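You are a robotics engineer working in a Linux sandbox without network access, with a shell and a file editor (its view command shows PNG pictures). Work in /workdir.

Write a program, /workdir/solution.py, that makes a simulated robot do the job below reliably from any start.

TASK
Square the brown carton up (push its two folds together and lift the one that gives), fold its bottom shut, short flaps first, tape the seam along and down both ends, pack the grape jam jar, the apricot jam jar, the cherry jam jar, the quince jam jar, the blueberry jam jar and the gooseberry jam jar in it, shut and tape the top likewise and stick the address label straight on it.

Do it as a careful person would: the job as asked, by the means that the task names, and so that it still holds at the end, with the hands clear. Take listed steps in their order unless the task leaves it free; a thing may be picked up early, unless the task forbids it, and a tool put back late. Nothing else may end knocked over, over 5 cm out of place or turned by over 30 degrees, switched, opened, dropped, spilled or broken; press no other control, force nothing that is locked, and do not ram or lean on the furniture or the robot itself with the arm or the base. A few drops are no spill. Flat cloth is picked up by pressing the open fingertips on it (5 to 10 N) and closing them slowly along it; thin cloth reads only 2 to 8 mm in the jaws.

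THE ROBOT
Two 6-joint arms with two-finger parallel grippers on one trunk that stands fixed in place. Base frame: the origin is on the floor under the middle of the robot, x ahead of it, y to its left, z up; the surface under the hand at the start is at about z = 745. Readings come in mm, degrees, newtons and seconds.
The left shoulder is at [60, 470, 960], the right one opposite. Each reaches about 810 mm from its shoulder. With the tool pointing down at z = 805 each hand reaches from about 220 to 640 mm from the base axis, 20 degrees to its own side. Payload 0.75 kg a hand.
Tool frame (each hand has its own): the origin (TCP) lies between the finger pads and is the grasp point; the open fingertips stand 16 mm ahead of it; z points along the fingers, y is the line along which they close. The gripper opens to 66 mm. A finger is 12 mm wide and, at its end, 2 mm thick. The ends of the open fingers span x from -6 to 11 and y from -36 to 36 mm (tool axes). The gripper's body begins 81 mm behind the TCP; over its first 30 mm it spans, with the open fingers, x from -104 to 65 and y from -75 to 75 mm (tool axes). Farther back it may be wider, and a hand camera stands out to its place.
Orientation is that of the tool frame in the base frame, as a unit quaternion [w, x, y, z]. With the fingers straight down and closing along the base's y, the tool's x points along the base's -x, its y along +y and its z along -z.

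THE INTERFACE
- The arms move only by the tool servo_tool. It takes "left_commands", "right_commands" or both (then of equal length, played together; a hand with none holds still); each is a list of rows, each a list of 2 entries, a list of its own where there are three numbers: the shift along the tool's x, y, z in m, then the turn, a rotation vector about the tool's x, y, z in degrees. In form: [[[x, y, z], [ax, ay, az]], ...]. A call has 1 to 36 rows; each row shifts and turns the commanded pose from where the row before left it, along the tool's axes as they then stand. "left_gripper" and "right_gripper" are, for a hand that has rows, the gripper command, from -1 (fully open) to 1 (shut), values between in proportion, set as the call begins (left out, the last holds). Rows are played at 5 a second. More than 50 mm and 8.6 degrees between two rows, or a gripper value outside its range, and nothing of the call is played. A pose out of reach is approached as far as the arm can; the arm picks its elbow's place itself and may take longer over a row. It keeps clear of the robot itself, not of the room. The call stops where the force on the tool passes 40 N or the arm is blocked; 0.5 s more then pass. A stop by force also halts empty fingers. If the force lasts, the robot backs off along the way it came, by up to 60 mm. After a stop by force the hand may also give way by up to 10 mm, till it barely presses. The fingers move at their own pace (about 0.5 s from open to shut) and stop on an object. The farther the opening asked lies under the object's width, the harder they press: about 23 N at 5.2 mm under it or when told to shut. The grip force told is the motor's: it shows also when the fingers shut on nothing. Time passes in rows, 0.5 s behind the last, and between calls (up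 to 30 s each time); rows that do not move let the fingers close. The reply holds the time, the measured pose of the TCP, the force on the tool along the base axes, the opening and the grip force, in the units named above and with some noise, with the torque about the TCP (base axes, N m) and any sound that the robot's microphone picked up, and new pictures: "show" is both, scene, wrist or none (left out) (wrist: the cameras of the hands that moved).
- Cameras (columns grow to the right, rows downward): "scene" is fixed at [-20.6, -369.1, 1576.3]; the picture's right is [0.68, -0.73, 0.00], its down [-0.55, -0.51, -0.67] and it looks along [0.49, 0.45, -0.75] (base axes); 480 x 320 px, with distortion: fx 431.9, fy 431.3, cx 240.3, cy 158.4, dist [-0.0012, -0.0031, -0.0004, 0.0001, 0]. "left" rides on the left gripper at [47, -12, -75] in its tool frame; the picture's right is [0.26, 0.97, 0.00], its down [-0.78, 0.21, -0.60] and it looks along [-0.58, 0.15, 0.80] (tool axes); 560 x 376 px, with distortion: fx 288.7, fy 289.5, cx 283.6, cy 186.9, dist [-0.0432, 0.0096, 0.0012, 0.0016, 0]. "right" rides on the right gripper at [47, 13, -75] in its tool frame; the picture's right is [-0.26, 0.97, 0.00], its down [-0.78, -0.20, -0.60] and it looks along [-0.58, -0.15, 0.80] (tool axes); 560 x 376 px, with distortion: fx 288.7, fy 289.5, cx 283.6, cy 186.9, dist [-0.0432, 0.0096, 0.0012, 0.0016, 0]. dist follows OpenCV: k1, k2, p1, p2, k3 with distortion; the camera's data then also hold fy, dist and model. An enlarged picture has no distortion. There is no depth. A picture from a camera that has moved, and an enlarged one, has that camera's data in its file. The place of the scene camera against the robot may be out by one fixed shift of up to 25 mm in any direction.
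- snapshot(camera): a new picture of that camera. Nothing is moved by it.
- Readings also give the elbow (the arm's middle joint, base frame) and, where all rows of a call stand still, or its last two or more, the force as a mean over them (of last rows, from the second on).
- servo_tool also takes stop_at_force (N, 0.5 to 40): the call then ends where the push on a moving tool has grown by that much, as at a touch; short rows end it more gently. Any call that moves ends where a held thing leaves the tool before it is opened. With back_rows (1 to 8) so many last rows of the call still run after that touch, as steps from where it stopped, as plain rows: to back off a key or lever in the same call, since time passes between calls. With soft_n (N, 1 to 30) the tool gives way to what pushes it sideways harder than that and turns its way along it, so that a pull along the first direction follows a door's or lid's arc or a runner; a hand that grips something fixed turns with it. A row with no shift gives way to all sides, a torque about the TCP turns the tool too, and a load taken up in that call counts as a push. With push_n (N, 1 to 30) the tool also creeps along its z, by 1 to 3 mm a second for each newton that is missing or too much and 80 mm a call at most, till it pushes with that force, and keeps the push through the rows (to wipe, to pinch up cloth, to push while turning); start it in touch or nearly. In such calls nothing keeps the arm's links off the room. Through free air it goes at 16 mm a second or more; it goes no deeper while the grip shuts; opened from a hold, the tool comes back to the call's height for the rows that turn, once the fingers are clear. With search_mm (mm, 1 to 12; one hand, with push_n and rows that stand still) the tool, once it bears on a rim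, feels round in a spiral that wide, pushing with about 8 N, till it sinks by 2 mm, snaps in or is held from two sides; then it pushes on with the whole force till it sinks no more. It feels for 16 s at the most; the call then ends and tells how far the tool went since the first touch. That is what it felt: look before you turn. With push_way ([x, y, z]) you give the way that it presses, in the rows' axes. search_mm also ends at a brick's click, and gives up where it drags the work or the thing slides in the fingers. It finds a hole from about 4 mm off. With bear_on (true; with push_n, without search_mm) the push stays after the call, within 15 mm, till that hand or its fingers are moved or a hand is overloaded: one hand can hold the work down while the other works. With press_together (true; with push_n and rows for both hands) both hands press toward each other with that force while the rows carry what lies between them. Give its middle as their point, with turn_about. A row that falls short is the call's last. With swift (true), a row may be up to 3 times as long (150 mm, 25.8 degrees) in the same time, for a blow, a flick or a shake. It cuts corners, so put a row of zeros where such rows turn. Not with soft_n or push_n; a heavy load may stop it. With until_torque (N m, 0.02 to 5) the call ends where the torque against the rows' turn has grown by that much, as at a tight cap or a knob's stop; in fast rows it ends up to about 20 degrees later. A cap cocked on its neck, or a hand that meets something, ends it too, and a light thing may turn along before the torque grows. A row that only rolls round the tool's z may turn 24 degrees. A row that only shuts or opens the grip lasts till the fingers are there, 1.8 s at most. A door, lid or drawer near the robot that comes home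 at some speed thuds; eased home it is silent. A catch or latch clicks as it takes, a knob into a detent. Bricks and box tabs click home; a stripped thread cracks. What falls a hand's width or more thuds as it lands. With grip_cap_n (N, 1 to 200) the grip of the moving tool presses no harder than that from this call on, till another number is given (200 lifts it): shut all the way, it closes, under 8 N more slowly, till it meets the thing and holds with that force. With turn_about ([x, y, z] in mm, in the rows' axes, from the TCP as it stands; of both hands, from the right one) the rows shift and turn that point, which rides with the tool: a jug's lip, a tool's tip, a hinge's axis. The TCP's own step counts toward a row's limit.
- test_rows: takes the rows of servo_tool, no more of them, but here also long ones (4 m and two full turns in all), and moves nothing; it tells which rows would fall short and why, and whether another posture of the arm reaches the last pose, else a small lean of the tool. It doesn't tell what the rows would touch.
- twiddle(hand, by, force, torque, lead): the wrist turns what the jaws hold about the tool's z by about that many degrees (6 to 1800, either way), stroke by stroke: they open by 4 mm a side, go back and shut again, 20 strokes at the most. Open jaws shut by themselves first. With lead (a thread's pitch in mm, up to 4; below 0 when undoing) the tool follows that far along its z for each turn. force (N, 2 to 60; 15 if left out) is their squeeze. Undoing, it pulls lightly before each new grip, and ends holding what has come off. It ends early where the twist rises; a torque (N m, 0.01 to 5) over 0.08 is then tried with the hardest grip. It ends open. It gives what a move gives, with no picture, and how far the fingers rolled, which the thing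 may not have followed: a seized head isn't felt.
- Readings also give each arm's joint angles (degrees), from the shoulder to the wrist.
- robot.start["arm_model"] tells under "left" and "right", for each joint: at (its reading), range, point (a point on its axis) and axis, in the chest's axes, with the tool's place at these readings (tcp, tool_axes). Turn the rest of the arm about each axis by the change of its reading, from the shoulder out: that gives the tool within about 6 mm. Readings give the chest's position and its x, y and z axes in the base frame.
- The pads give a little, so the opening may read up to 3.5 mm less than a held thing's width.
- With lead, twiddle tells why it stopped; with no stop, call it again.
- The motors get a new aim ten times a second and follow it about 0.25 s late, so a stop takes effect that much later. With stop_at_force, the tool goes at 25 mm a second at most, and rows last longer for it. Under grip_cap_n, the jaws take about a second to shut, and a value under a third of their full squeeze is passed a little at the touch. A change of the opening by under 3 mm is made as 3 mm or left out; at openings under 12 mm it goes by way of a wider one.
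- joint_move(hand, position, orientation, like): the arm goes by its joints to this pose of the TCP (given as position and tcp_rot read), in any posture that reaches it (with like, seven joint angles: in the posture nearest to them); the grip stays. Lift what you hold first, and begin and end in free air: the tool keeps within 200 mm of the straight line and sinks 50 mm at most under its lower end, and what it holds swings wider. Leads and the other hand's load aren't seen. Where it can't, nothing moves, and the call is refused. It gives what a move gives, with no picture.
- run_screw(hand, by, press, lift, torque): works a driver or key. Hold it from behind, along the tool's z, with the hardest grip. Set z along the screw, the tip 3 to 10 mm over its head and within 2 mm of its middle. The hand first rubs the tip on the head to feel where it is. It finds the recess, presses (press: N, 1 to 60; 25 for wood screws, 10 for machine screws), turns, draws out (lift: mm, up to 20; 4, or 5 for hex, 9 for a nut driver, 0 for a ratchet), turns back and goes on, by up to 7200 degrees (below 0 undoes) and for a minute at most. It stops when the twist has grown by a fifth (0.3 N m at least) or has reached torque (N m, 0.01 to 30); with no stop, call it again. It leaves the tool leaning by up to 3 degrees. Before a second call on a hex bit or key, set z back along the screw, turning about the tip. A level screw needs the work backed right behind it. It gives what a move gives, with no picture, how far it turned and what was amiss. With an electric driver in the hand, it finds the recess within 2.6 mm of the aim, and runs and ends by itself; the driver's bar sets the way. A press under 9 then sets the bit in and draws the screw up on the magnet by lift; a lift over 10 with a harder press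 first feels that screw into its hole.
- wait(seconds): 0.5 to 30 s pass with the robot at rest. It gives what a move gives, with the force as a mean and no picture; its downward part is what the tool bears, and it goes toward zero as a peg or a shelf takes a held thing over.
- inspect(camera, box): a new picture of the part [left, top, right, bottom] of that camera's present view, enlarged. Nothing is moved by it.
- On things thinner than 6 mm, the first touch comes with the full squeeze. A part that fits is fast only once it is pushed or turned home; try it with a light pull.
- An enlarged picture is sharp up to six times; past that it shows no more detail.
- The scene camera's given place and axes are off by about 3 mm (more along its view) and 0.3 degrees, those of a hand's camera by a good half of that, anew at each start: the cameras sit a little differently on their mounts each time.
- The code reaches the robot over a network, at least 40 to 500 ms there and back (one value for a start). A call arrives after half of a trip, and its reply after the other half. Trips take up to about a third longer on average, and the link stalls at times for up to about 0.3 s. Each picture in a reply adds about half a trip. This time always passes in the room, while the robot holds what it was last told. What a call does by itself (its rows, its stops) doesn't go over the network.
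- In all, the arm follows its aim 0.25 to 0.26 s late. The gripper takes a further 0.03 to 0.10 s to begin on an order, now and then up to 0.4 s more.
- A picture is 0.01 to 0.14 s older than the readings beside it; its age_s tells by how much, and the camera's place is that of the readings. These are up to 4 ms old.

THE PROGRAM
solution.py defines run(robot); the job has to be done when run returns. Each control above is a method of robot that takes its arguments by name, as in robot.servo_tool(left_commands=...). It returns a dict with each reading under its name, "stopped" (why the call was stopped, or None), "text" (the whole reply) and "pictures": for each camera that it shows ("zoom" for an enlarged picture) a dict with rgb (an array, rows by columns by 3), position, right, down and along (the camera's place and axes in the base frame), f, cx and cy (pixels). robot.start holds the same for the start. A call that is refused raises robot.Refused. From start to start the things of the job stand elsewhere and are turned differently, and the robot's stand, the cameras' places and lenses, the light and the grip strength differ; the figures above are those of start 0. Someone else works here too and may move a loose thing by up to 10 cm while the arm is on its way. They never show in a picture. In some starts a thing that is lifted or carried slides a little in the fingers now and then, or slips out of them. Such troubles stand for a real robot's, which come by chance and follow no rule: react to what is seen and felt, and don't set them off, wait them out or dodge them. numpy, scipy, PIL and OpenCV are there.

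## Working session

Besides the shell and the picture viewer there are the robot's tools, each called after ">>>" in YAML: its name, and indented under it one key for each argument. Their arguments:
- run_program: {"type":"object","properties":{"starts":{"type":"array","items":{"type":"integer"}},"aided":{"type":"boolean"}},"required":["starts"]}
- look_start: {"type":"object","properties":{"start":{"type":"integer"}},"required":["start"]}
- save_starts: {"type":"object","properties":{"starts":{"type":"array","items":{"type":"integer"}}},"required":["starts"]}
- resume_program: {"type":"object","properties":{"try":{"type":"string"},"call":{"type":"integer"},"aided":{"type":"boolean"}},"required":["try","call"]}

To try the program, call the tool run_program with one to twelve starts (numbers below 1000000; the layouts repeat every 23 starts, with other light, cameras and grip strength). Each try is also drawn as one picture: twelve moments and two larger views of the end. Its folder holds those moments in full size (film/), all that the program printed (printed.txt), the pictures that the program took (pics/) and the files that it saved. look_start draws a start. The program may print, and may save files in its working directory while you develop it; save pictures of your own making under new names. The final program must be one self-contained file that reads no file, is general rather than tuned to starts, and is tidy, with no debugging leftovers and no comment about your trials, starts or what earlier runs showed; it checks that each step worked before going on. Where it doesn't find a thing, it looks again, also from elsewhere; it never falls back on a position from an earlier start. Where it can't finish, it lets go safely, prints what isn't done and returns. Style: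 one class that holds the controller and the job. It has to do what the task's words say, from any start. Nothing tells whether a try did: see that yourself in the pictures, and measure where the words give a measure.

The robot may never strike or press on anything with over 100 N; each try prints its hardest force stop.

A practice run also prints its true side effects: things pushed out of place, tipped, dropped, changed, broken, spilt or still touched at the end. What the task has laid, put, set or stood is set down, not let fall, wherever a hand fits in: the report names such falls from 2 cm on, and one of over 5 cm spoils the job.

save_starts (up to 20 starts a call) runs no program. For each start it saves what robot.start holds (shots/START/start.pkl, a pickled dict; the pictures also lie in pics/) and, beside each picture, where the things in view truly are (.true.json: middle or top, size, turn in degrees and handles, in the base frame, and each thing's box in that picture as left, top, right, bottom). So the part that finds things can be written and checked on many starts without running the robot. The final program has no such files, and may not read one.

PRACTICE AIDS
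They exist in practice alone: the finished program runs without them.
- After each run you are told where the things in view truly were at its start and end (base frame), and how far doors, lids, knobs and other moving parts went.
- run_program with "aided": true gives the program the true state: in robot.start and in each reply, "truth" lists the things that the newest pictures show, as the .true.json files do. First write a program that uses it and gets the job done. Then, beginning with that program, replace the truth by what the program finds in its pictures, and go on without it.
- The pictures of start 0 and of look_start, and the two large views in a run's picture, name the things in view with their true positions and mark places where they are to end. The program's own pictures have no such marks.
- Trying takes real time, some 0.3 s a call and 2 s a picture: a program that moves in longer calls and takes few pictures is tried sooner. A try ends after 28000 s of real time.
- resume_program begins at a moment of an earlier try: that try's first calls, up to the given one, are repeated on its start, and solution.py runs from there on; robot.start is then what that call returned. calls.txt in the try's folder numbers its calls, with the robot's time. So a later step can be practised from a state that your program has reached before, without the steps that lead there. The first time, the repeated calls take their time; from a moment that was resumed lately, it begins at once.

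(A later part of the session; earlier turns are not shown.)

```bash
cd /workdir && sed -n 1,420p p5_job.py
```

```text
    # ------------------------------------------------------------------ setting the carton up

    def site(self, points, x, y, enough=40):
        """A place near this one where the points that belong to it keep well clear of everything."""
        places = [vec(x + dx, y + dy) for dx in range(-10, 21, 5) for dy in range(-60, 36, 5)]
        return max(places, key=lambda place: min(gaps(points(place), self.fixed()).min(), enough)
                   - 0.2 * np.linalg.norm(place - vec(x, y)))

    def at_work(self, state):
        """The carton upright where both hands have room to work on it, and the right arm can run the gun along it."""
        def placed(place):
            return changed(state, place, WORK_YAW + place[1] / 10, 0)

        def points(place):
            return np.r_[outline(placed(place)), skin([block((-135, -32, 0), (140, 32, 60), *carton_pose(placed(place)))])]

        return placed(self.site(points, 335, 10, 14))

    def opening(self, state):
        """The hand that hooks the flat in this state, its poses and the pinning hand's, and how well all that suits."""
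        value, side = gaps(outline(state), self.fixed()).min() + 4, 1 if state[1] > 0 else -1
        if value < 0:
            return None, None, None, value - 50
        hooks, pins = HANDS[::side]
        hook, hook_room = self.choose(hooks, partial(hooking, side), product((-35, -15), (45, 55, 65)),
                                      [(state, 0, 10), (state, 0), (state, 40), (state, 90)])
        pin, pin_room = self.choose(pins, partial(pinning, side, state),
                                    product((45, 35), (0, -15, 15, -30, 30, 45), (1, -1)),
                                    [(145, 30), (140, 0), (100, 0)], width=0)
        return side, hook, pin, min(value, hook_room, pin_room, self.standing_up(changed(state, skew=39))[1])

    def lay_out(self):
        """Slide the flat to where both hands can work on it, its folds near and far."""
        places = [changed(self.box, vec(x, side * y) + 170 * heading(side * yaw)[:2], side * yaw)
                  for x, y, yaw, side in product((198, 212), range(15, 96, 10), (0, 5, 10, 15), (1, -1))]
        places.sort(key=lambda state: abs(abs(state[1]) - 55) + 3 * abs(abs(state[2]) - 4) + abs(state[0] - 368)
                    + 0.3 * abs(state[1] - self.box[1]))
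        goal, value = best(places, lambda state: self.opening(state)[-1], enough=8)
        self.note("GOAL", goal[:3], round(value))
        for _ in range(7):
            if abs(wrap(self.box[2])) < 20 and self.opening(self.box)[-1] > min(3, value - 3):
                return
            self.slide(goal)
        raise RuntimeError("the flat carton won't slide into place")

    def way_to_slide(self, goal):
        """Search for a way to slide the flat to the goal; gives the first grip on it and the states that it passes."""
        start, cell = self.box, vec(14, 14, 8)
        target = np.r_[goal[:2] - start[:2], wrap(goal[2] - start[2])] / cell
        grips = [(facing, left, right) for facing in (0, 90, 180, 270) for left in range(-70, 136, 34)
                 for right in (left, left - 34, left + 34) if max(abs(left), abs(right)) < (136 if facing % 180 else 75)]

        def state(node):
            return start + np.r_[cell * node, np.zeros(10)]

        @cache
        def free(node):
            return gaps(outline(state(node)), self.fixed()).min()

        @cache
        def fits(node, hand, facing, along):
            return best((-1, 1), lambda roll: self.suits(hand, [squeezing(hand, facing, along, roll, state(node), 6)])[0])[1]

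        def room(node, grip):
            if free(node) < min(3, free((0, 0, 0))) or sin(state(node)[2] + grip[0]) < 0.1:
                return -99
            return min(max(free(node), 0), *[fits(node, hand, grip[0], along) for hand, along in zip(HANDS, grip[1:])])

        queue, seen = [(0, 0, (((0, 0, 0), grip),)) for grip in grips], set()
        while queue and len(seen) < 30000:
            _, cost, way = heappop(queue)
            node, grip = way[-1]
            if way[-1] in seen or seen.add(way[-1]) or room(node, grip) < -4:
                continue
            if abs(node - target).max() <= 0.5:
                leg = [state(node) for node, _ in takewhile(lambda part: part[1] == way[0][1], way)]
                self.note("WAY", len(seen), round(cost), [(state(n)[:3].round().tolist(), g) for (n, g), (_, h) in zip(way, way[1:] + ((0, 0),)) if g != h])
                return way[0][1], leg[1:-1] + [goal] if len(leg) == len(way) else leg[1:]
            cost += max(0, 8 - room(node, grip)) / 3 + abs(grip[1] - grip[2]) / 200
            moves = [(tuple(a + b for a, b in zip(node, by)), grip, np.linalg.norm(by))
                     for by in product((-1, 0, 1), repeat=3)]
            for near, other, length in moves + [(node, other, 6) for other in grips if node != (0, 0, 0)]:
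                heappush(queue, (cost + length + 3 * np.linalg.norm(near - target), cost + length, (*way, (near, other))))
        raise RuntimeError("the hands have no room round the flat carton")

    def slide(self, goal):
        """Squeeze the flat between both hands, and slide it as far toward the goal as one grip allows."""
        start, (grip, path) = self.box, self.way_to_slide(goal)
        for count in range(len(path), 0, -1):
            path = path[:count]
            found = [self.choose(hand, partial(squeezing, hand, grip[0], along), [(-1,), (1,)],
                                 [(state, 6) for state in (start, *path)]) for hand, along in zip(HANDS, grip[1:])]
            if min(value for _, value in found) > -6:
                break
        hands = {hand: maker for hand, (maker, _) in zip(HANDS, found)}
        self.go_both(hands, [(start, 10, 40), (path[-1],)])
        self.confirm()

        def squeeze(state, force):
            return {hand: SIDE[hand] * force * heading(state[2] + grip[0]) for hand in HANDS}

        self.move_both(hands, (start, 9, 12), (start, 9), grip=66, step=8)
        self.move_both(hands, (start, -2), step=2, pushes=squeeze(start, 7))
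        self.move_both(hands, *[(state, -2) for state in path], step=8, pushes=squeeze(path[-1], 7))
        self.move_both(hands, (path[-1], 8), step=3, pushes=squeeze(start, 0))
        self.move_both(hands, (path[-1], 15, 50))
        self.find_carton(path[-1], start)

    def open_up(self):
        """Pin the flat's lower side down, push the far fold against the pin and lift it."""
        self.lay_out()
        flat, (_, u, v) = self.box, ground(self.box)
        side, hooking_at, pin = self.opening(flat)[:3]
        (hooks, pins), pull, hook = HANDS[::side], unit(u + 0.28 * side * v), partial(hooking_at, flat)
        self.go(pins, pin(145, 30), pin(100, 0))
        self.go(hooks, moved(hook(0, 10), 40 * EZ), hook(90))
        self.confirm()
        self.move(pins, pin(140, 8), grip=0)
        self.move(pins, pin(140, -7), step=2)
        level = self.lag(pins)[2] - 7
        self.note("table", round(level, 1))
        self.move(pins, pin(140, level + 5.5), pin(126, level + 5.5), step=2)
        self.settle(pins, 1)
        self.move(pins, pin(114, level + 5.5), pin(111, level + 3), pin(108, level - 1), step=2)
        self.note("landed", round(self.lag(pins)[2] - 1, 1))
        self.move(pins, pin(108, level + 2), push=-10 * EZ)
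        hook = partial(hooking_at, self.confirm(hooks))
        self.move(hooks, moved(hook(0, 10), 12 * EZ), hook(0, 10), step=4, grip=66)
        self.move(hooks, hook(0), step=3, push=-4 * pull)
        self.move(hooks, hook(6), hook(12), step=4)
        self.note_state()
        self.move(pins, pin(100, level + 2), step=3, push=4 * side * v - 10 * EZ)
        self.play({hand: [self.aim(hand)] * 3 for hand in HANDS}, pushes={pins: 5 * pull - 25 * EZ, hooks: -10 * pull})
        self.move(hooks, hook(18, 0, 136), hook(25, 0, 136), step=4)
        self.note_state()
        self.move(hooks, *[hook(angle, 3, 130) for angle in range(30, 91, 5)], step=12)
        self.note_state()
        self.move(hooks, *[hook(angle, 3, 130) for angle in range(85, 34, -5)], hook(35, 25), step=15, push=0 * EZ)
        self.move(pins, pin(100, level + 10), pin(145, 30), push=0 * EZ)
        self.find_carton(changed(flat, flat[:2] - 15 * u[:2], skew=39), flat)
        if self.box[4] < 20:
            raise RuntimeError("the carton stays flat")

    def standing_up(self, lying):
        """The right hand's poses that stand the lying tube up with its folds left and right, and how well they suit."""
        upright = [changed(lying, 0, 90 - diagonal(skew)[1], 0, skew) for skew in (lying[4], 90, 135)]
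        points = outline(*upright)
        end = changed(upright[0], self.site(lambda place: points + vec(*place, 0), 345, 40))
        option, value = best(product((-65, -80), (0, -15, 15), (25, 35), (1, -1)),
                             lambda o: self.suits("right", carrying(lying, end, 90, 2, *o))[0])
        return (option and carrying(lying, end, 90, 2, *option), end), value

    def carry(self, hand, poses, end):
        """Take the carton by a flap and set it down in another state."""
        if not poses:
            raise RuntimeError(f"the {hand} hand can't reach the flap")
        self.go(hand, *poses)
        self.confirm()
        self.move(hand, poses[1], step=15, grip=66)
        if not 0.8 < self.grip(hand, 0) < 9:
            raise RuntimeError("the jaws missed the flap")
        self.way_back[hand] = partial(self.retrace, hand, poses[1:-1])
        self.move(hand, *poses[2:-2])
        self.move(hand, poses[-2], step=3)
        self.release(hand)
        self.note_state()
        self.grip(hand, 30)
        self.move(hand, poses[-1])
        self.find_carton(end, self.box)

    def turn_to(self, place, yaw):
        """Lift the upright carton a little by a long flap, and set it down at this place and yaw, or halfway there."""
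        start = self.box
        turns = sorted((wrap(yaw - start[2]), wrap(yaw + 180 - start[2])), key=abs)
        options = [(hand, changed(start, place, start[2] + share * turn), 35, flap, along, lean, 0, roll)
                   for share in (1, 0.5) for turn in turns if abs(turn) < 125 for lean in (0, 15, -15)
                   for along in (0, -40, 40) for hand in HANDS for flap in (2, 0) for roll in (1, -1)]
        (hand, *option), _ = best(options, lambda o: self.suits(o[0], carrying(start, *o[1:]))[0], 6)
        self.note("TURN", hand, option[0][:3], option[1:], round(_))
        self.carry(hand, carrying(start, *option), option[0])

    def square_up(self):
        """Squeeze the two folds toward each other, farther each time, until the tube springs back square."""
        farthest = 142
        for _ in range(4):
            if self.box[4] > 85:
                return
            if abs(wrap(2 * (self.box[2] + diagonal(self.box[4])[1] - 90))) > 12:
                self.turn_to(self.box[:2], 90 - diagonal(self.box[4])[1])
            place, skew = self.box[:2], self.box[4]
            hands = {hand: partial(cradling, hand, place) for hand in HANDS}
            self.go_both(hands, [(skew, 70), (skew,), (150,)])
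            self.confirm()
            self.move_both(hands, (skew, 5), grip=26, step=15)
            self.move_both(hands, *[(angle, -4) for angle in np.linspace(skew, farthest, 12)], step=10)
            self.note_state()
            self.call("wait", seconds=6)
            self.move_both(hands, *[(angle,) for angle in np.linspace(farthest, 80, 7)], (80, 40), step=10)
            self.find_carton(changed(self.box, yaw=90 - diagonal(90)[1], skew=90))
            farthest = farthest + 5
        raise RuntimeError("the carton won't stay square")

    def clasp(self, hands, path, steps):
        """Take the carton between both hands by its end walls, and let it go again; the path's keys are for `tipping`."""
        self.go_both(hands, path)
        self.confirm()
        legs = [(path[1:2], 12, 0), (path[2:3], 2, 7), *[(path[a:b], step, 7) for a, b, step in steps],
                (path[-2:-1], 1, 0), (path[-1:], 12, 0)]
        for keys, step, force in legs:
            self.move_both(hands, *keys, step=step, grip=66,
                           pushes={hand: -SIDE[hand] * force * heading(keys[0][1]) for hand in HANDS})
            self.note_state()

    def shove(self, place, yaw):
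        """Slide the upright carton between both hands to this place and yaw, or part of the way."""
        M = self.upright()[0] + 10 * EZ
        way = np.r_[place - M[:2], 0, wrap(yaw - self.box[2])]

        def keys(share, swing):
            points = [(M + t * way[:3], self.box[2] + t * way[3], swing) for t in np.linspace(0, share, 5)]
            (start, *first), (end, *last) = points[0], points[-1]
            return [(start + 40 * EZ, *first, 35), (start, *first, 8), *[(*point, 0) for point in points],
                    (end, *last, 5), (end + 40 * EZ, *last, 35)]

        def planned(*option):
            return {hand: self.choose(hand, partial(tipping, hand), [(1,), (-1,)], keys(*option)) for hand in HANDS}

        option, value = best(product((1, 0.5), (0, -20, 20, -40, 40)),
                             lambda option: min(found[1] for found in planned(*option).values()), 3)
        self.note("SHOVE", way, option, round(value))
        if value < -8:
            raise RuntimeError("the hands have no room round the carton")
        self.clasp({hand: found[0] for hand, found in planned(*option).items()}, keys(*option), [(3, 7, 5)])
        self.find_carton(changed(self.box, M[:2] + option[0] * way[:2], self.box[2] + option[0] * way[3]), self.box)

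    def centre(self, loaded=False, slack=1.7):
        """Bring the upright carton to where both hands and the tape gun have room."""
        for _ in range(3):
            goal, light = self.at_work(self.box), not loaded and max(self.box[5], self.box[7]) < 15
            off = max(np.linalg.norm(self.box[:2] - goal[:2]) / 11, abs(wrap(2 * (self.box[2] - goal[2]))) / 4)
            if off < slack:
                return
            (self.turn_to if light else self.shove)(goal[:2], goal[2])

    def set_up(self):
        """From whatever state the flat carton has got to, make it a square tube that stands on its flaps."""
        if self.box[4] < 20:
            self.open_up()
        if self.box[3] > 45:
            self.carry("right", *self.standing_up(self.box)[0])
        if self.box[3] > 45:
            raise RuntimeError("the carton doesn't stand")
        self.square_up()
        self.centre(slack=1)

    # ------------------------------------------------------------------ flaps

    def upright(self):
        """The upright carton's middle, and the ways along it (away from the robot) and across it."""
        if abs(wrap(self.box[2] - WORK_YAW)) > 90:
            self.box = np.r_[self.box[:2], wrap(self.box[2] + 180), self.box[3:5],
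                             np.roll(self.box[5:].reshape(2, 4), 2, 1).ravel()]
        return carton_pose(self.box)[0], *ground(self.box)[1:]

    def roll_flap(self, flap, farthest, rest):
        """Take a flap in the jaws, roll it to an angle and let it go at another; unlike a push, that shifts nothing."""
        self.upright()
        first, blocks = self.box[5 + flap], self.fixed() + plates(self.box)[5 - flap % 2:8:2]

        def rolling(hand, along, lean, roll, angle, back=0):
            return backed(pinching(self.box, flap, angle, 25, along, lean, roll), back)

        def score(option):
            poses = [rolling(*option, *key) for key in ((first, 70), (first,), ((first + farthest) / 2,), (farthest,))]
            return self.suits(option[0], poses, blocks, 30)[0]

        option, value = best(product(HANDS[::1 if flap > 1 else -1], (0, 15, -15), (0, 10, -10, 20, -20), (1, -1)), score, 6)
        self.note("ROLL", option, round(value))
        hand, roll = option[0], partial(rolling, *option)
        self.go(hand, roll(first, 70), roll(farthest))
        self.confirm()
        self.move(hand, roll(first), step=15, grip=44)
        self.grip(hand, 0)
        self.move(hand, *map(roll, np.linspace(first, farthest, 10)), push=-6 * EZ)
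        self.note_state()
        self.move(hand, *map(roll, np.linspace(farthest, rest, 4)[1:]), push=0 * EZ)
        self.grip(hand, 30)
        self.move(hand, roll(rest - 2, 75))
        self.find_carton(changed(self.box, upper=np.where(np.arange(4) == flap, rest, self.box[5:9])))

    def crease_short_flaps(self, deepest):
        """Fold each short flap in beyond level while the other hand backs the carton, and let it spring back."""
        for flap in (0, 2, 1, 3):
            self.upright()
            if flap % 2 == 0 and self.box[5 + flap] > 18:
                self.roll_flap(flap, -35, -10)
            if flap % 2 and self.box[5 + flap] < 15:
                self.roll_flap(flap, 48, 24)
        M, u, _ = self.upright()
        first = {"left": self.box[8], "right": self.box[6]}
        options = list(product((20, 30), (0, 10, -10, 20, -20, 30, -30), (1, -1)))
        hands = {hand: self.plan(hand, partial(folding, M, -SIDE[hand] * u, False, 44, 0), options,
                                 [(first[hand], 95, 18), (0, 15), (45, 50), (90, 50), (deepest, 50)]) for hand in HANDS}
        for hand in HANDS:
            self.go(hand, hands[hand](first[hand], 95, 18), hands[hand](90, 50))
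        self.confirm()
        self.play({hand: line(self.aim(hand), [hands[hand](first[hand], 55, out) for out in (18, 4)], 12)
                   for hand in HANDS}, dict.fromkeys(HANDS, 44))
        for hand in HANDS:
            sweep = [hands[hand](angle, 54) for angle in np.linspace(first[hand], deepest, 9)]
            self.move(hand, *sweep, *sweep[:1:-1], step=12)
        self.move_both(hands, (20, 95, 10))
        self.find_carton(changed(self.box, upper=(self.box[5], 55, self.box[7], 55)))
        if min(self.box[6], self.box[8]) < 30:
            raise RuntimeError("a short flap stays up")

    def hold_short_flaps(self):
        """The open right hand holds both short flaps down, one under each finger; returns its pose over them."""
        M, u, v = self.upright()
        left = partial(folding, M, u, False, 0, 20, 35, 0, 1)
        right = partial(folding, M, -u, False, 66, 15, 0, -14, -1)
        self.go("left", left(20, 85), left(90, 42))
        self.go("right", right(30, 90), right(92, 66), moved(right(92, 67), 60 * EZ))
        self.confirm()
        self.move("left", left(45, 50), left(70, 44), left(93, 42), step=12, grip=0)
        self.move("right", right(35, 55), right(45, 52), right(70, 52), right(92, 54), step=12, grip=66)
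        self.move("right", moved(right(92, 69), -3 * EZ), step=5, push=-6 * EZ)
        self.move("left", left(70, 44), left(45, 50), left(10, 95, 10), step=12)
        self.box = changed(self.box, upper=(self.box[5], 90, self.box[7], 90))
        self.note_state()
        return moved(right(92, 67), 70 * EZ)

    def start_long_flap(self, empty):
        """The left hand folds its long flap over the short ones; gives the poses by which it lets go again.

        The empty carton would slide away from a push, so there the jaws take the flap and roll it.
        """
        (M, _, v), beside = self.upright(), self.fixed() + self.other_arm("left")
        if empty:
            roll = self.plan("left", lambda along, lean, roll, angle: pinching(self.box, 2, angle, 16, along, lean, roll),
                             product((-70, -55), (55, 45), (1, -1)), [(0,), (25,), (45,)], beside)
            self.go("left", backed(roll(0), 70), roll(65))
            self.move("left", roll(0), step=15, grip=40)
            self.grip("left", 0)
            self.move("left", *map(roll, range(5, 46, 5)), push=-8 * EZ)
            return [roll(55), roll(65)], [roll(55), roll(45), roll(35)], backed(roll(30), 70)
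        push = self.plan("left", partial(creeping, M, -v), product((-60, -75), (50, 35, 65), (-1, 1)),
                         [(0, 95, 25), (0, 58), (48, 52), (65, 52)], beside, 0)
        self.go("left", push(0, 95, 25), push(65, 52))
        self.move("left", push(0, 62, 20), step=12, grip=0)
        self.move("left", *[push(angle, 60) for angle in (0, 8, 15, 22, 30)], push(40, 55), push(48, 52), step=8)
        return [push(65, 52)], [push(45, 55), push(25, 60)], push(10, 95, 10)

    def shut_flaps(self, empty):
        """Shut the upper flaps, short ones first; the left hand ends astride the seam and holds them."""
        fresh = (self.box[5:9] < (25, 45, 25, 45)).any()
        if fresh:
            self.crease_short_flaps(115 if empty else 106)
            above = self.hold_short_flaps()
            onward, back, away = self.start_long_flap(empty)
            self.note_state()
            self.move("right", above, step=12, push=0 * EZ)
            self.move("left", *onward, step=8, push=-12 * EZ * empty)
            self.box = changed(self.box, upper=(self.box[5], 90, 65, 90))
            self.note_state()
        M, u, v = self.upright()

        def pushing(middle, side, roll, angle, radius, out=0):
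            return folding(M, v, True, 0, np.interp(angle, (60, 90), (middle, -45)), 30, side, roll, angle, radius, out)

        right = self.plan("right", pushing, product((15, 0, -15), (0, 10, -10, 20, -20, 30, -30), (-1, 1)),
                          [(0, 95, 30), (0, 50), (45, 50), (90, 50)], self.fixed() + self.other_arm("right"), 0)
        self.go("right", right(0, 95, 30), right(90, 50))
        self.move("right", right(0, 60, 20), step=12, grip=0)
        self.move("right", *[right(angle, 61) for angle in (0, 8, 15, 22, 30)], right(45, 55), right(60, 52), step=8)
        self.note_state()
        self.move("right", right(75, 50), right(90, 48), step=8, push=-15 * EZ)
        self.note_state()
        if fresh:
            self.move("left", *back, step=8, push=0 * EZ)
            self.grip("left", 30)
            self.move("left", away)
        self.box = changed(self.box, upper=(85, 90, 32, 90))
        self.note_state()

        def astride(along, side, roll, angle, radius, out=0):
            return creeping(M, -v, along, side, roll, angle, radius, out - 33, 0)

        left = self.plan("left", astride, product((-15, -25), (50, 40, 60), (-1, 1)), [(0, 100, 5), (30, 52), (90, 38)],
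                         self.fixed() + self.other_arm("left"))
        self.go("left", left(0, 100, 5), left(90, 38))
        self.grip("left", 66)
        self.move("left", left(10, 55), left(30, 52), left(45, 48), left(60, 44), step=10)
        self.move("left", left(75, 41), left(90, 38), step=6, push=-25 * EZ)
        self.note_state()
        self.move("right", right(70, 55), moved(right(60, 55), 60 * EZ - 50 * v), step=12, push=0 * EZ)
        self.find_carton(changed(self.box, upper=SHUT), changed(self.box, upper=(52, 85, 85, 85)), hands=["right"])
        if not is_shut(self.box):
            raise RuntimeError("a flap has sprung open")

    # ------------------------------------------------------------------ tape

    def holding_gun(self, place, axes, spot=np.zeros(3)):
        """The right hand's pose that has this spot of the gun at the place, and the gun's axes so."""
        point, R = seat_of(self.seat)
        return place + axes @ (point - spot), axes @ R

    def resting_gun(self, height=0, nose=0):
        """The pose that holds the gun at or above its place; with its nose up, the wrist keeps from going straight."""
        x, y, yaw = self.places["tape gun"]
        return self.holding_gun(vec(x, y, GUN_LEVEL + height), rot(EZ, yaw) @ rot(EY, -nose))

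    def taping(self, along, height, tilt, shift=0):
        """The pose that has the gun's roller so far along the seam from its middle, and so high above it."""
        M, u, _ = self.upright()
        return self.holding_gun(M + along * u + (HINGE[0] + BOARD / 2 + height) * EZ + shift, gun_axes(u, tilt), ROLLER)

    def take_gun(self):
        """Take the tape gun by its handle, and hold it ready beyond the carton's far end."""
```

```bash
cd /workdir && sed -n 421,801p p5_job.py
```

```text
        yaw = self.places["tape gun"][2]
        self.find("right", "tape gun", yaw, 80 * heading(yaw) - 30 * EZ, rises=(75, 66), distances=(320, 350))
        self.seat = GRASP
        pose = self.resting_gun()
        self.go("right", backed(pose, 70), pose)
        self.move("right", backed(pose, 35), grip=56)
        self.confirm_thing("right", "tape gun")
        self.settle("right", 1.5)
        self.move("right", pose, step=10)
        if not 14 < self.grip("right", 0) < 28:
            raise RuntimeError("the jaws missed the tape gun")
        self.things.pop("tape gun")
        self.way_back["right"] = self.put_gun
        self.bear_gun(GRASP + vec(-1, 0, 1.5))
        self.shift("right", 30 * EZ, step=6)
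        self.move("right", self.resting_gun(70, 18), step=12, turn=3)
        self.go("right", *[self.taping(*key) for key in ((135, 50, -19), (135, -40, -19), (0, 12, -25), (-115, -50, -50))])
        self.see_gun()
        if abs(self.seat - GRASP).max() > 7:
            raise RuntimeError("the tape gun has slid in the jaws")

    def bear_gun(self, seat):
        point, R = seat_of(seat)
        self.seat, self.load["right"] = seat, (GUN_MASS, (GUN_CENTRE - point) @ R, (skin(GUN, 30) - point) @ R)

    def see_gun(self):
        """See how the gun sits in the jaws now."""
        seat, support = fit_seat(self.view("right"))
        self.note_seat(seat, support)
        if borne_out(support) > 0.12:
            self.bear_gun(seat)

    def put_gun(self):
        self.see_gun()
        if np.linalg.norm((self.aim("right")[0] - self.resting_gun()[0])[:2]) > 50:
            self.go("right", self.resting_gun(70, 18), self.resting_gun(25), self.resting_gun())
            self.see_gun()
        pose = self.resting_gun()
        self.move("right", self.resting_gun(25))
        self.move("right", pose, step=4)
        self.release("right")
        self.move("right", pose, pose, pose)
        self.grip("right", 56)
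        self.move("right", moved(backed(pose, 60), 20 * EZ))
        self.put("tape gun", self.places["tape gun"])

    def run_tape(self):
        """Roll tape up the far wall, along the seam and down the near wall, and cut it there."""
        (M, u, v), (point, R) = self.upright(), seat_of(self.seat)
        spot, shift = (ROLLER - point) @ R, np.zeros(3)

        def roll(*keys, step=6, push=None):
            self.move("right", *[self.taping(*key, shift) for key in keys], step=step, turn=3, about=spot,
                      push=None if push is None else push[0] * u + push[1] * EZ)
            self.note_roller(M + 50.25 * EZ + shift, u)

        self.heard = ""
        for press in (7, 9, 11):
            roll((135, 25, -19), (135, -40, -19), step=15, push=(0, 0))
            roll((121, -40, -19), (116, -40, -19), step=3)
            shift += self.bear("right", -press * u, spot)
            roll((116, -10, -19), step=5)
            roll((116, 4, -19), (109, 16, -19), step=4, push=(-1, 0))
            if "rip" in self.heard:
                break
            self.note("NO RIP")
        roll((92, 17, -19), (92, 12, -19), step=4, push=(0, 0))
        shift += self.bear("right", -12 * EZ, spot)
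        roll((50, 12, -19), step=8)
        self.hold_aside(M, u, v)
        roll((-40, 12, -25), (-95, 12, -40), step=10)
        roll((-108, 12, -45), step=4, push=(-2, -8))
        roll((-122, 8, -48), (-126, -4, -51), step=4, push=(0, 0))
        roll((-122, -14, -55), (-116, -14, -55), step=2)
        shift += self.bear("right", 6 * u, spot, 6)
        roll((-116, -40, -55), step=4)
        for farther in (0, 2, 4):
            roll((-115, -42 - farther, -48), (farther / 2 - 114, -42 - farther, farther - 36))
            if "snap" in self.heard:
                break
            self.note("NO SNAP")
        roll((-126, -38, -36), push=(0, 0))
        roll((-136, -10, -36), (-140, 30, -30))
        self.note("heard", self.heard)
        self.shift("left", 60 * EZ, push=0 * EZ)
        roll((-100, 55, -28), (0, 55, -25), (135, 50, -19), step=20)

    def hold_aside(self, M, u, v):
        """The left hand leaves the seam and holds the carton down beside it."""
        def pressing(roll, height):
            return tips_at(M + 52 * v - 15 * u + (HINGE[0] + 5 + height) * EZ, frame(slant(-v, 45), y=roll * u))

        side = self.plan("left", pressing, [(1,), (-1,)], [(50,), (0,)])
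        self.move("left", *[moved(self.aim("left"), by) for by in (15 * EZ, 60 * EZ - 30 * u + 60 * v)],
                  step=12, push=0 * EZ)
        self.go("left", side(50), side(0))
        self.move("left", side(0), step=8)
        self.move("left", side(-1), side(-1), push=-25 * EZ)

    def taped(self):
        """Look at both ends of the shut carton: does tape run along the seam and down them?"""
        M, u, v = self.upright()
        top, shares = M + (HINGE[0] + BOARD / 2) * EZ, []
        for hand in HANDS:
            end = SIDE[hand] * u
            view = self.look(hand, top + 80 * end, yaw_of(-end) - 30 * SIDE[hand], (45, 55), (280, 240))
            self.park(hand)
            for points in (top + np.arange(0, 96, 8)[:, None] * end,
                           top + (LONG + BOARD) * end - np.arange(10, 31, 5)[:, None] * EZ):
                pixels = project(view, points[:, None] + vec(-50, -42, 42, 50, -10, 0, 10)[:, None] * v)
                yellow = sample(likeness(view, "card"), pixels)[..., 3]
                shares.append(np.mean(np.median(yellow[:, 4:], 1) - np.median(yellow[:, :4], 1) > 0.15))
                self.note("  tape", hand, (100 * (np.median(yellow[:, 4:], 1) - np.median(yellow[:, :4], 1))).round())
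            self.note_views("taped", [view])
        return min(shares) > 0.75

    def close_end(self, empty):
        """Shut the upper flaps and tape them; a strip that falls short gets another over it, up to three."""
        self.find_carton()
        while not (is_shut(self.box) and self.taped()):
            if self.strips[empty] >= 3:
                if not is_shut(self.box):
                    raise RuntimeError("the tape doesn't hold the flaps")
                print("The tape may fall short of an end.")
                return
            self.centre(not empty)
            self.shut_flaps(empty)
            self.mark("shut%d" % empty)
            self.tape_end(empty)

    def tape_end(self, empty):
        self.persist(self.take_gun, partial(self.let_go, "right"))
        self.run_tape()
        self.strips[empty] += 1
        self.put_gun()
        self.find_carton(self.box, changed(self.box, upper=SPRUNG))

    # ------------------------------------------------------------------ turning over

    def righting(self, lying):
        """A hand and its poses that stand the carton from its side on its shut end, and how well they suit."""
        end, walls = self.at_work(lying), plates(lying)[:4]

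        def score(option):
            poses = carrying(lying, end, 5, 2, 0, *option[1:])
            return min(self.suits(option[0], poses, width=50)[0], self.suits(option[0], poses[:2], walls, 50)[0] + 10)

        option, value = best(product(HANDS, (30, 15, 0, -15, -30), (30, 22), (1, -1)), score)
        self.note("righting", option, round(value))
        return option and (option[0], carrying(lying, end, 5, 2, 0, *option[1:]), end), value

    def tip_over(self):
        """Lift the carton by its end walls near an upper edge, and lay it on its side as it swings round."""
        M, _, v = self.upright()
        yaw, corner = self.box[2], M - 56 * v + 34 * EZ

        def lying(x, y, turned):
            return carton(x, y, turned, 90, 180 - self.box[4], lower=SHUT)

        def keys(x, y, turned):
            end, across = vec(x, y, TABLE + 129.5) + 34 * heading(turned + 90), heading(turned + 90)
            return [(corner + 40 * EZ, yaw, -25, 15), (corner, yaw, -25, 8), (corner, yaw, -25, 0),
                    (corner + 25 * EZ, yaw, -25, 0), (end - 80 * across + 80 * EZ, turned, -25, 0)] + [
                (end - 80 * (1 - t) * across + 80 * (1 - t**1.6) * EZ, turned, 15 - 25 * t, 0)
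                for t in np.linspace(0, 1, 7)] + [(end, turned, -10, 4), (end + 50 * EZ, turned, -20, 20)]

        def planned(*place):
            return {hand: self.choose(hand, partial(tipping, hand), [(1,), (-1,)], keys(*place)) for hand in HANDS}

        def score(place):
            value = gaps(outline(lying(*place)), self.fixed()).min()
            if value > 0:
                value = min(value, *[found[1] for found in planned(*place).values()])
            return min(value, self.righting(lying(*place))[1]) if value > 0 else value - 20

        places = sorted(product((380, 365, 395, 350), range(-55, 86, 20), (-60, -50, -70, -80)),
                        key=lambda place: abs(place[0] - 380) + abs(place[1] - M[1] - 5) + 2 * abs(place[2] + 60))
        place, value = best(places, score, enough=6)
        self.note("TIP", place, round(value))
        self.clasp({hand: found[0] for hand, found in planned(*place).items()}, keys(*place),
                   [(3, 4, 6), (4, 5, 10), (5, 12, 10)])
        self.find_carton(lying(*place), self.box)

    def turn_over(self):
        """From whatever state the carton has got to, stand it on its taped end."""
        if self.box[3] < 45 and not is_shut(self.box, lower=True):
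            self.centre()
            self.tip_over()
        if self.box[3] > 45:
            found, value = self.righting(self.box)
            if value < -8:
                raise RuntimeError("no hand reaches the lying carton's flap")
            self.carry(*found)
        if self.box[3] > 45 or not is_shut(self.box, lower=True):
            raise RuntimeError("the carton hasn't turned over")

    # ------------------------------------------------------------------ packing

    def spread_flaps(self):
        """Bend the short flaps outward, to make room for the hand."""
        self.upright()

        def rolling(flap, lean, roll, angle, back=0):
            return backed(pinching(self.box, flap, angle, 29, 0, lean, roll), back)

        hands = {hand: self.plan(hand, partial(rolling, 2 - SIDE[hand]), product((0, -15, 15, -30, 30), (1, -1)),
                                 [(0, 60), (0,), (-25,), (-55,), (-30, 50)]) for hand in HANDS}
        self.go_both(hands, [(0, 60), (-55,)])
        self.confirm()
        self.move_both(hands, (0,), grip=44)
        self.move_both(hands, (0,), (0,), (0,), grip=0)
        self.move_both(hands, *[(-angle,) for angle in range(5, 56, 5)], pushes=dict.fromkeys(HANDS, -3 * EZ))
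        self.move_both(hands, *[(-angle,) for angle in range(50, 29, -5)], pushes=dict.fromkeys(HANDS, 0 * EZ))
        self.move_both(hands, (-30,), (-30,), grip=30)
        self.move_both(hands, (-30, 55))
        self.find_carton(changed(self.box, upper=(0, -27, 0, -27)))

    def pack(self, name):
        """Lift a jar from where it stands, and stand it in its place in the carton."""
        along, across = SLOTS[JARS.index(name)]
        self.centre(name != JARS[0])
        if min(self.box[6], self.box[8]) > -15:
            self.spread_flaps()
        self.find("left", name, yaw_of(self.places[name] - self.arm["left"][1]))
        others = self.fixed(name)

        def lid(height=0):
            M, u, v = self.upright()
            place = M + np.interp(height, (105, 170), (62 * along, 31 * along - 31)) * u + 31 * across * v
            return vec(*place[:2], TABLE + (7.5 if along else 3.5) + JAR_HEIGHT + height)

        def slot(height):
            _, u, v = self.upright()
            return tips_at(lid(height) - 14 * EZ, rot(u, 10 * across) @ rot(v, -11 * along) @ frame(-EZ, x=-across * v))

        def jar(turn, height):
            return tips_at(self.places[name] + (height - 14) * EZ, rot(EZ, turn) @ slot(0)[1])

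        def poses(turn):
            return [jar(turn, 45), jar(turn, 0), jar(turn, 170), slot(170), slot(105), slot(0)]

        if np.linalg.norm(self.places[name] - lid()) > 14:
            turn, _ = best(sorted(range(-170, 181, 10), key=abs), lambda turn: self.suits("left", poses(turn), others)[0], 6)
            self.go("left", *poses(turn))
            self.places[name] = self.confirm_thing("left", name)
            self.move("left", jar(turn, 20))
            self.settle("left")
            self.move("left", jar(turn, 0), step=8)
            if not 40 < self.grip("left", 0) < 56:
                raise RuntimeError(f"the jaws missed the {name} jam jar")
            self.load["left"] = 0.15, vec(0, 0, 30), NO_LOAD[2]
            self.way_back["left"] = partial(self.retrace, "left", poses(turn)[1:])
            self.move("left", jar(turn, 20), step=8)
            self.move("left", jar(turn, 170), slot(170), step=30)
            self.box = self.confirm("right")
            self.move("left", slot(105))
            self.settle("left")
            self.move("left", slot(15), step=12)
            self.move("left", slot(-2), step=4)
            self.release("left")
            self.put(name, lid())
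            self.grip("left", 57)
            self.move("left", slot(105), step=15)
            self.note_jars()
            self.confirm_thing("left", name)
            self.move("left", slot(150), step=15)
        self.things.pop(name)

    # ------------------------------------------------------------------ label

    def stick_label(self):
        """Peel the label off its feeder, lay it along the carton's top and wipe it down."""
        M, u, v = self.upright()
        line_of_label = M + (HINGE[0] + BOARD / 2) * EZ - 25 * v
        self.find("right", "label", self.places["label"][2] + 20, rises=(70, 60), distances=(260, 300))
        middle, way = vec(*self.places["label"][:2], LABEL_LEVEL), heading(self.places["label"][2])

        def taking(turn, roll, along, height):
            R = frame(slant(rot(EZ, turn) @ way, 65), x=roll * np.cross(EZ, way))
            return tips_at(middle + (along - LABEL_LENGTH / 2) * way + height * EZ, R)

        def laying(turn, roll, along, height):
            R = rot(v, 5) @ rot(EZ, yaw_of(u) - yaw_of(way)) @ taking(turn, roll, 0, 0)[1]
            return tips_at(line_of_label + along * u + height * EZ, R)

        def wiping(roll, along, height):
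            return tips_at(line_of_label + along * u + (height + 2) * EZ, frame(slant(-v, 30), y=roll * v))

        def score(option):
            poses = [taking(*option, *key) for key in ((-40, 15), (13, 0), (25, 95))]
            return min(self.suits("right", poses, self.fixed("label") + plates(self.box), 30)[0],
                       self.suits("right", [laying(*option, -18, 110), laying(*option, -85, 30)], width=30)[0])

        option, value = best(product((30, 15, 0, 45, -15, 60), (1, -1)), score)
        self.note("LABEL", option, round(value))
        take, lay = partial(taking, *option), partial(laying, *option)
        wipe = self.plan("left", wiping, [(1,), (-1,)], [(50, 90), (45, 0), (-50, 0)], width=0)
        self.go("right", take(-40, 15), take(13, 0), take(25, 95))
        self.move("right", take(-15, 3), step=10, grip=26)
        self.confirm_thing("right", "label")
        self.settle("right")
        self.move("right", take(13, 0), step=6)
        self.grip("right", 0)
        self.move("right", take(13, 15), take(16, 35), take(22, 60), take(25, 95), step=5)
        self.note_label()
        self.go("left", wipe(50, 110), wipe(45, 0), wipe(-50, 0))
        self.go("right", lay(-18, 110), lay(-41, 24))
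        self.move("right", lay(-18, 80))
        self.move("right", *[lay(*key) for key in ((-18, 62), (-27, 50), (-36, 36), (-41, 24))], step=5)
        self.move("left", wipe(45, 12), grip=0)
        self.move("left", wipe(45, -1), step=4, push=-8 * EZ)
        self.move("left", wipe(10, -1), step=8)
        self.grip("right", 14)
        self.move("right", lay(-55, 22), lay(-85, 35), step=5)
        self.shift("right", 60 * EZ - 80 * EY)
        self.move("left", wipe(-50, -1), step=8)
        self.shift("left", 100 * EZ, push=0 * EZ)
        self.note_label()

    # ------------------------------------------------------------------ the job

    def retrace(self, hand, poses):
        """Bring what the hand holds back along the way that it came."""
        poses = line(poses[0], poses, 10)
        here = np.argmin([np.linalg.norm(p - self.aim(hand)[0]) for p, _ in poses])
        self.move(hand, *poses[here::-1], push=0 * EZ)

    def let_go(self, *hands):
        """Put back what the hands hold, open them, and draw them off the work."""
        for hand in hands or HANDS:
            if hand in self.way_back:
                with suppress(RuntimeError):
                    self.shift(hand, 15 * EZ, push=0 * EZ)
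                self.way_back[hand]()
                self.release(hand)
            self.grip(hand, self.last[hand + "_gripper_width"] + 25, push=0 * EZ)
            ways = [moved(backed(self.aim(hand), back), up * EZ) for back, up in ((45, 25), (0, 50), (35, 0))]
            way, value = best(ways, lambda way: self.suits(hand, [self.aim(hand), way], [], q=self.q[hand])[0], 0)
            if value > -10:
                self.move(hand, way, step=12)

    def recover(self):
        self.let_go()
        if "unseen" not in self.things:
            self.find_carton(self.box, *[changed(self.box, upper=SPRUNG)] * bool(is_shut(self.box)))

    def persist(self, step, recover, tries=5):
        """Do a step; after trouble, recover and try it again."""
        for attempt in range(tries):
            try:
                if attempt:
                    recover()
                return step()
            except (RuntimeError, self.robot.Refused) as trouble:
                print("Trouble:", trouble)
                self.note_trouble(trouble)
        raise RuntimeError("it failed too often")

    def steps(self):
        return [("finding the things", self.find_things),
                ("squaring the carton up", self.set_up),
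                ("shutting and taping its bottom", partial(self.close_end, True)),
                ("turning it over", self.turn_over),
                *[(f"packing the {name} jam jar", partial(self.pack, name)) for name in JARS],
                ("shutting and taping its top", partial(self.close_end, False)),
                ("sticking the label on", self.stick_label)]

    def work(self):
        steps = self.steps()
        with suppress(RuntimeError):
            while steps:
                self.persist(steps[0][1], self.recover)
                steps.pop(0)
        for ending in [self.let_go] * bool(steps) + [partial(self.park, hand) for hand in HANDS]:
            with suppress(RuntimeError, self.robot.Refused):
                ending()
        print("Not done: " + "; ".join(name for name, _ in steps) if steps else "The parcel is done.")


def run(robot):
    Packer(robot).work()
```

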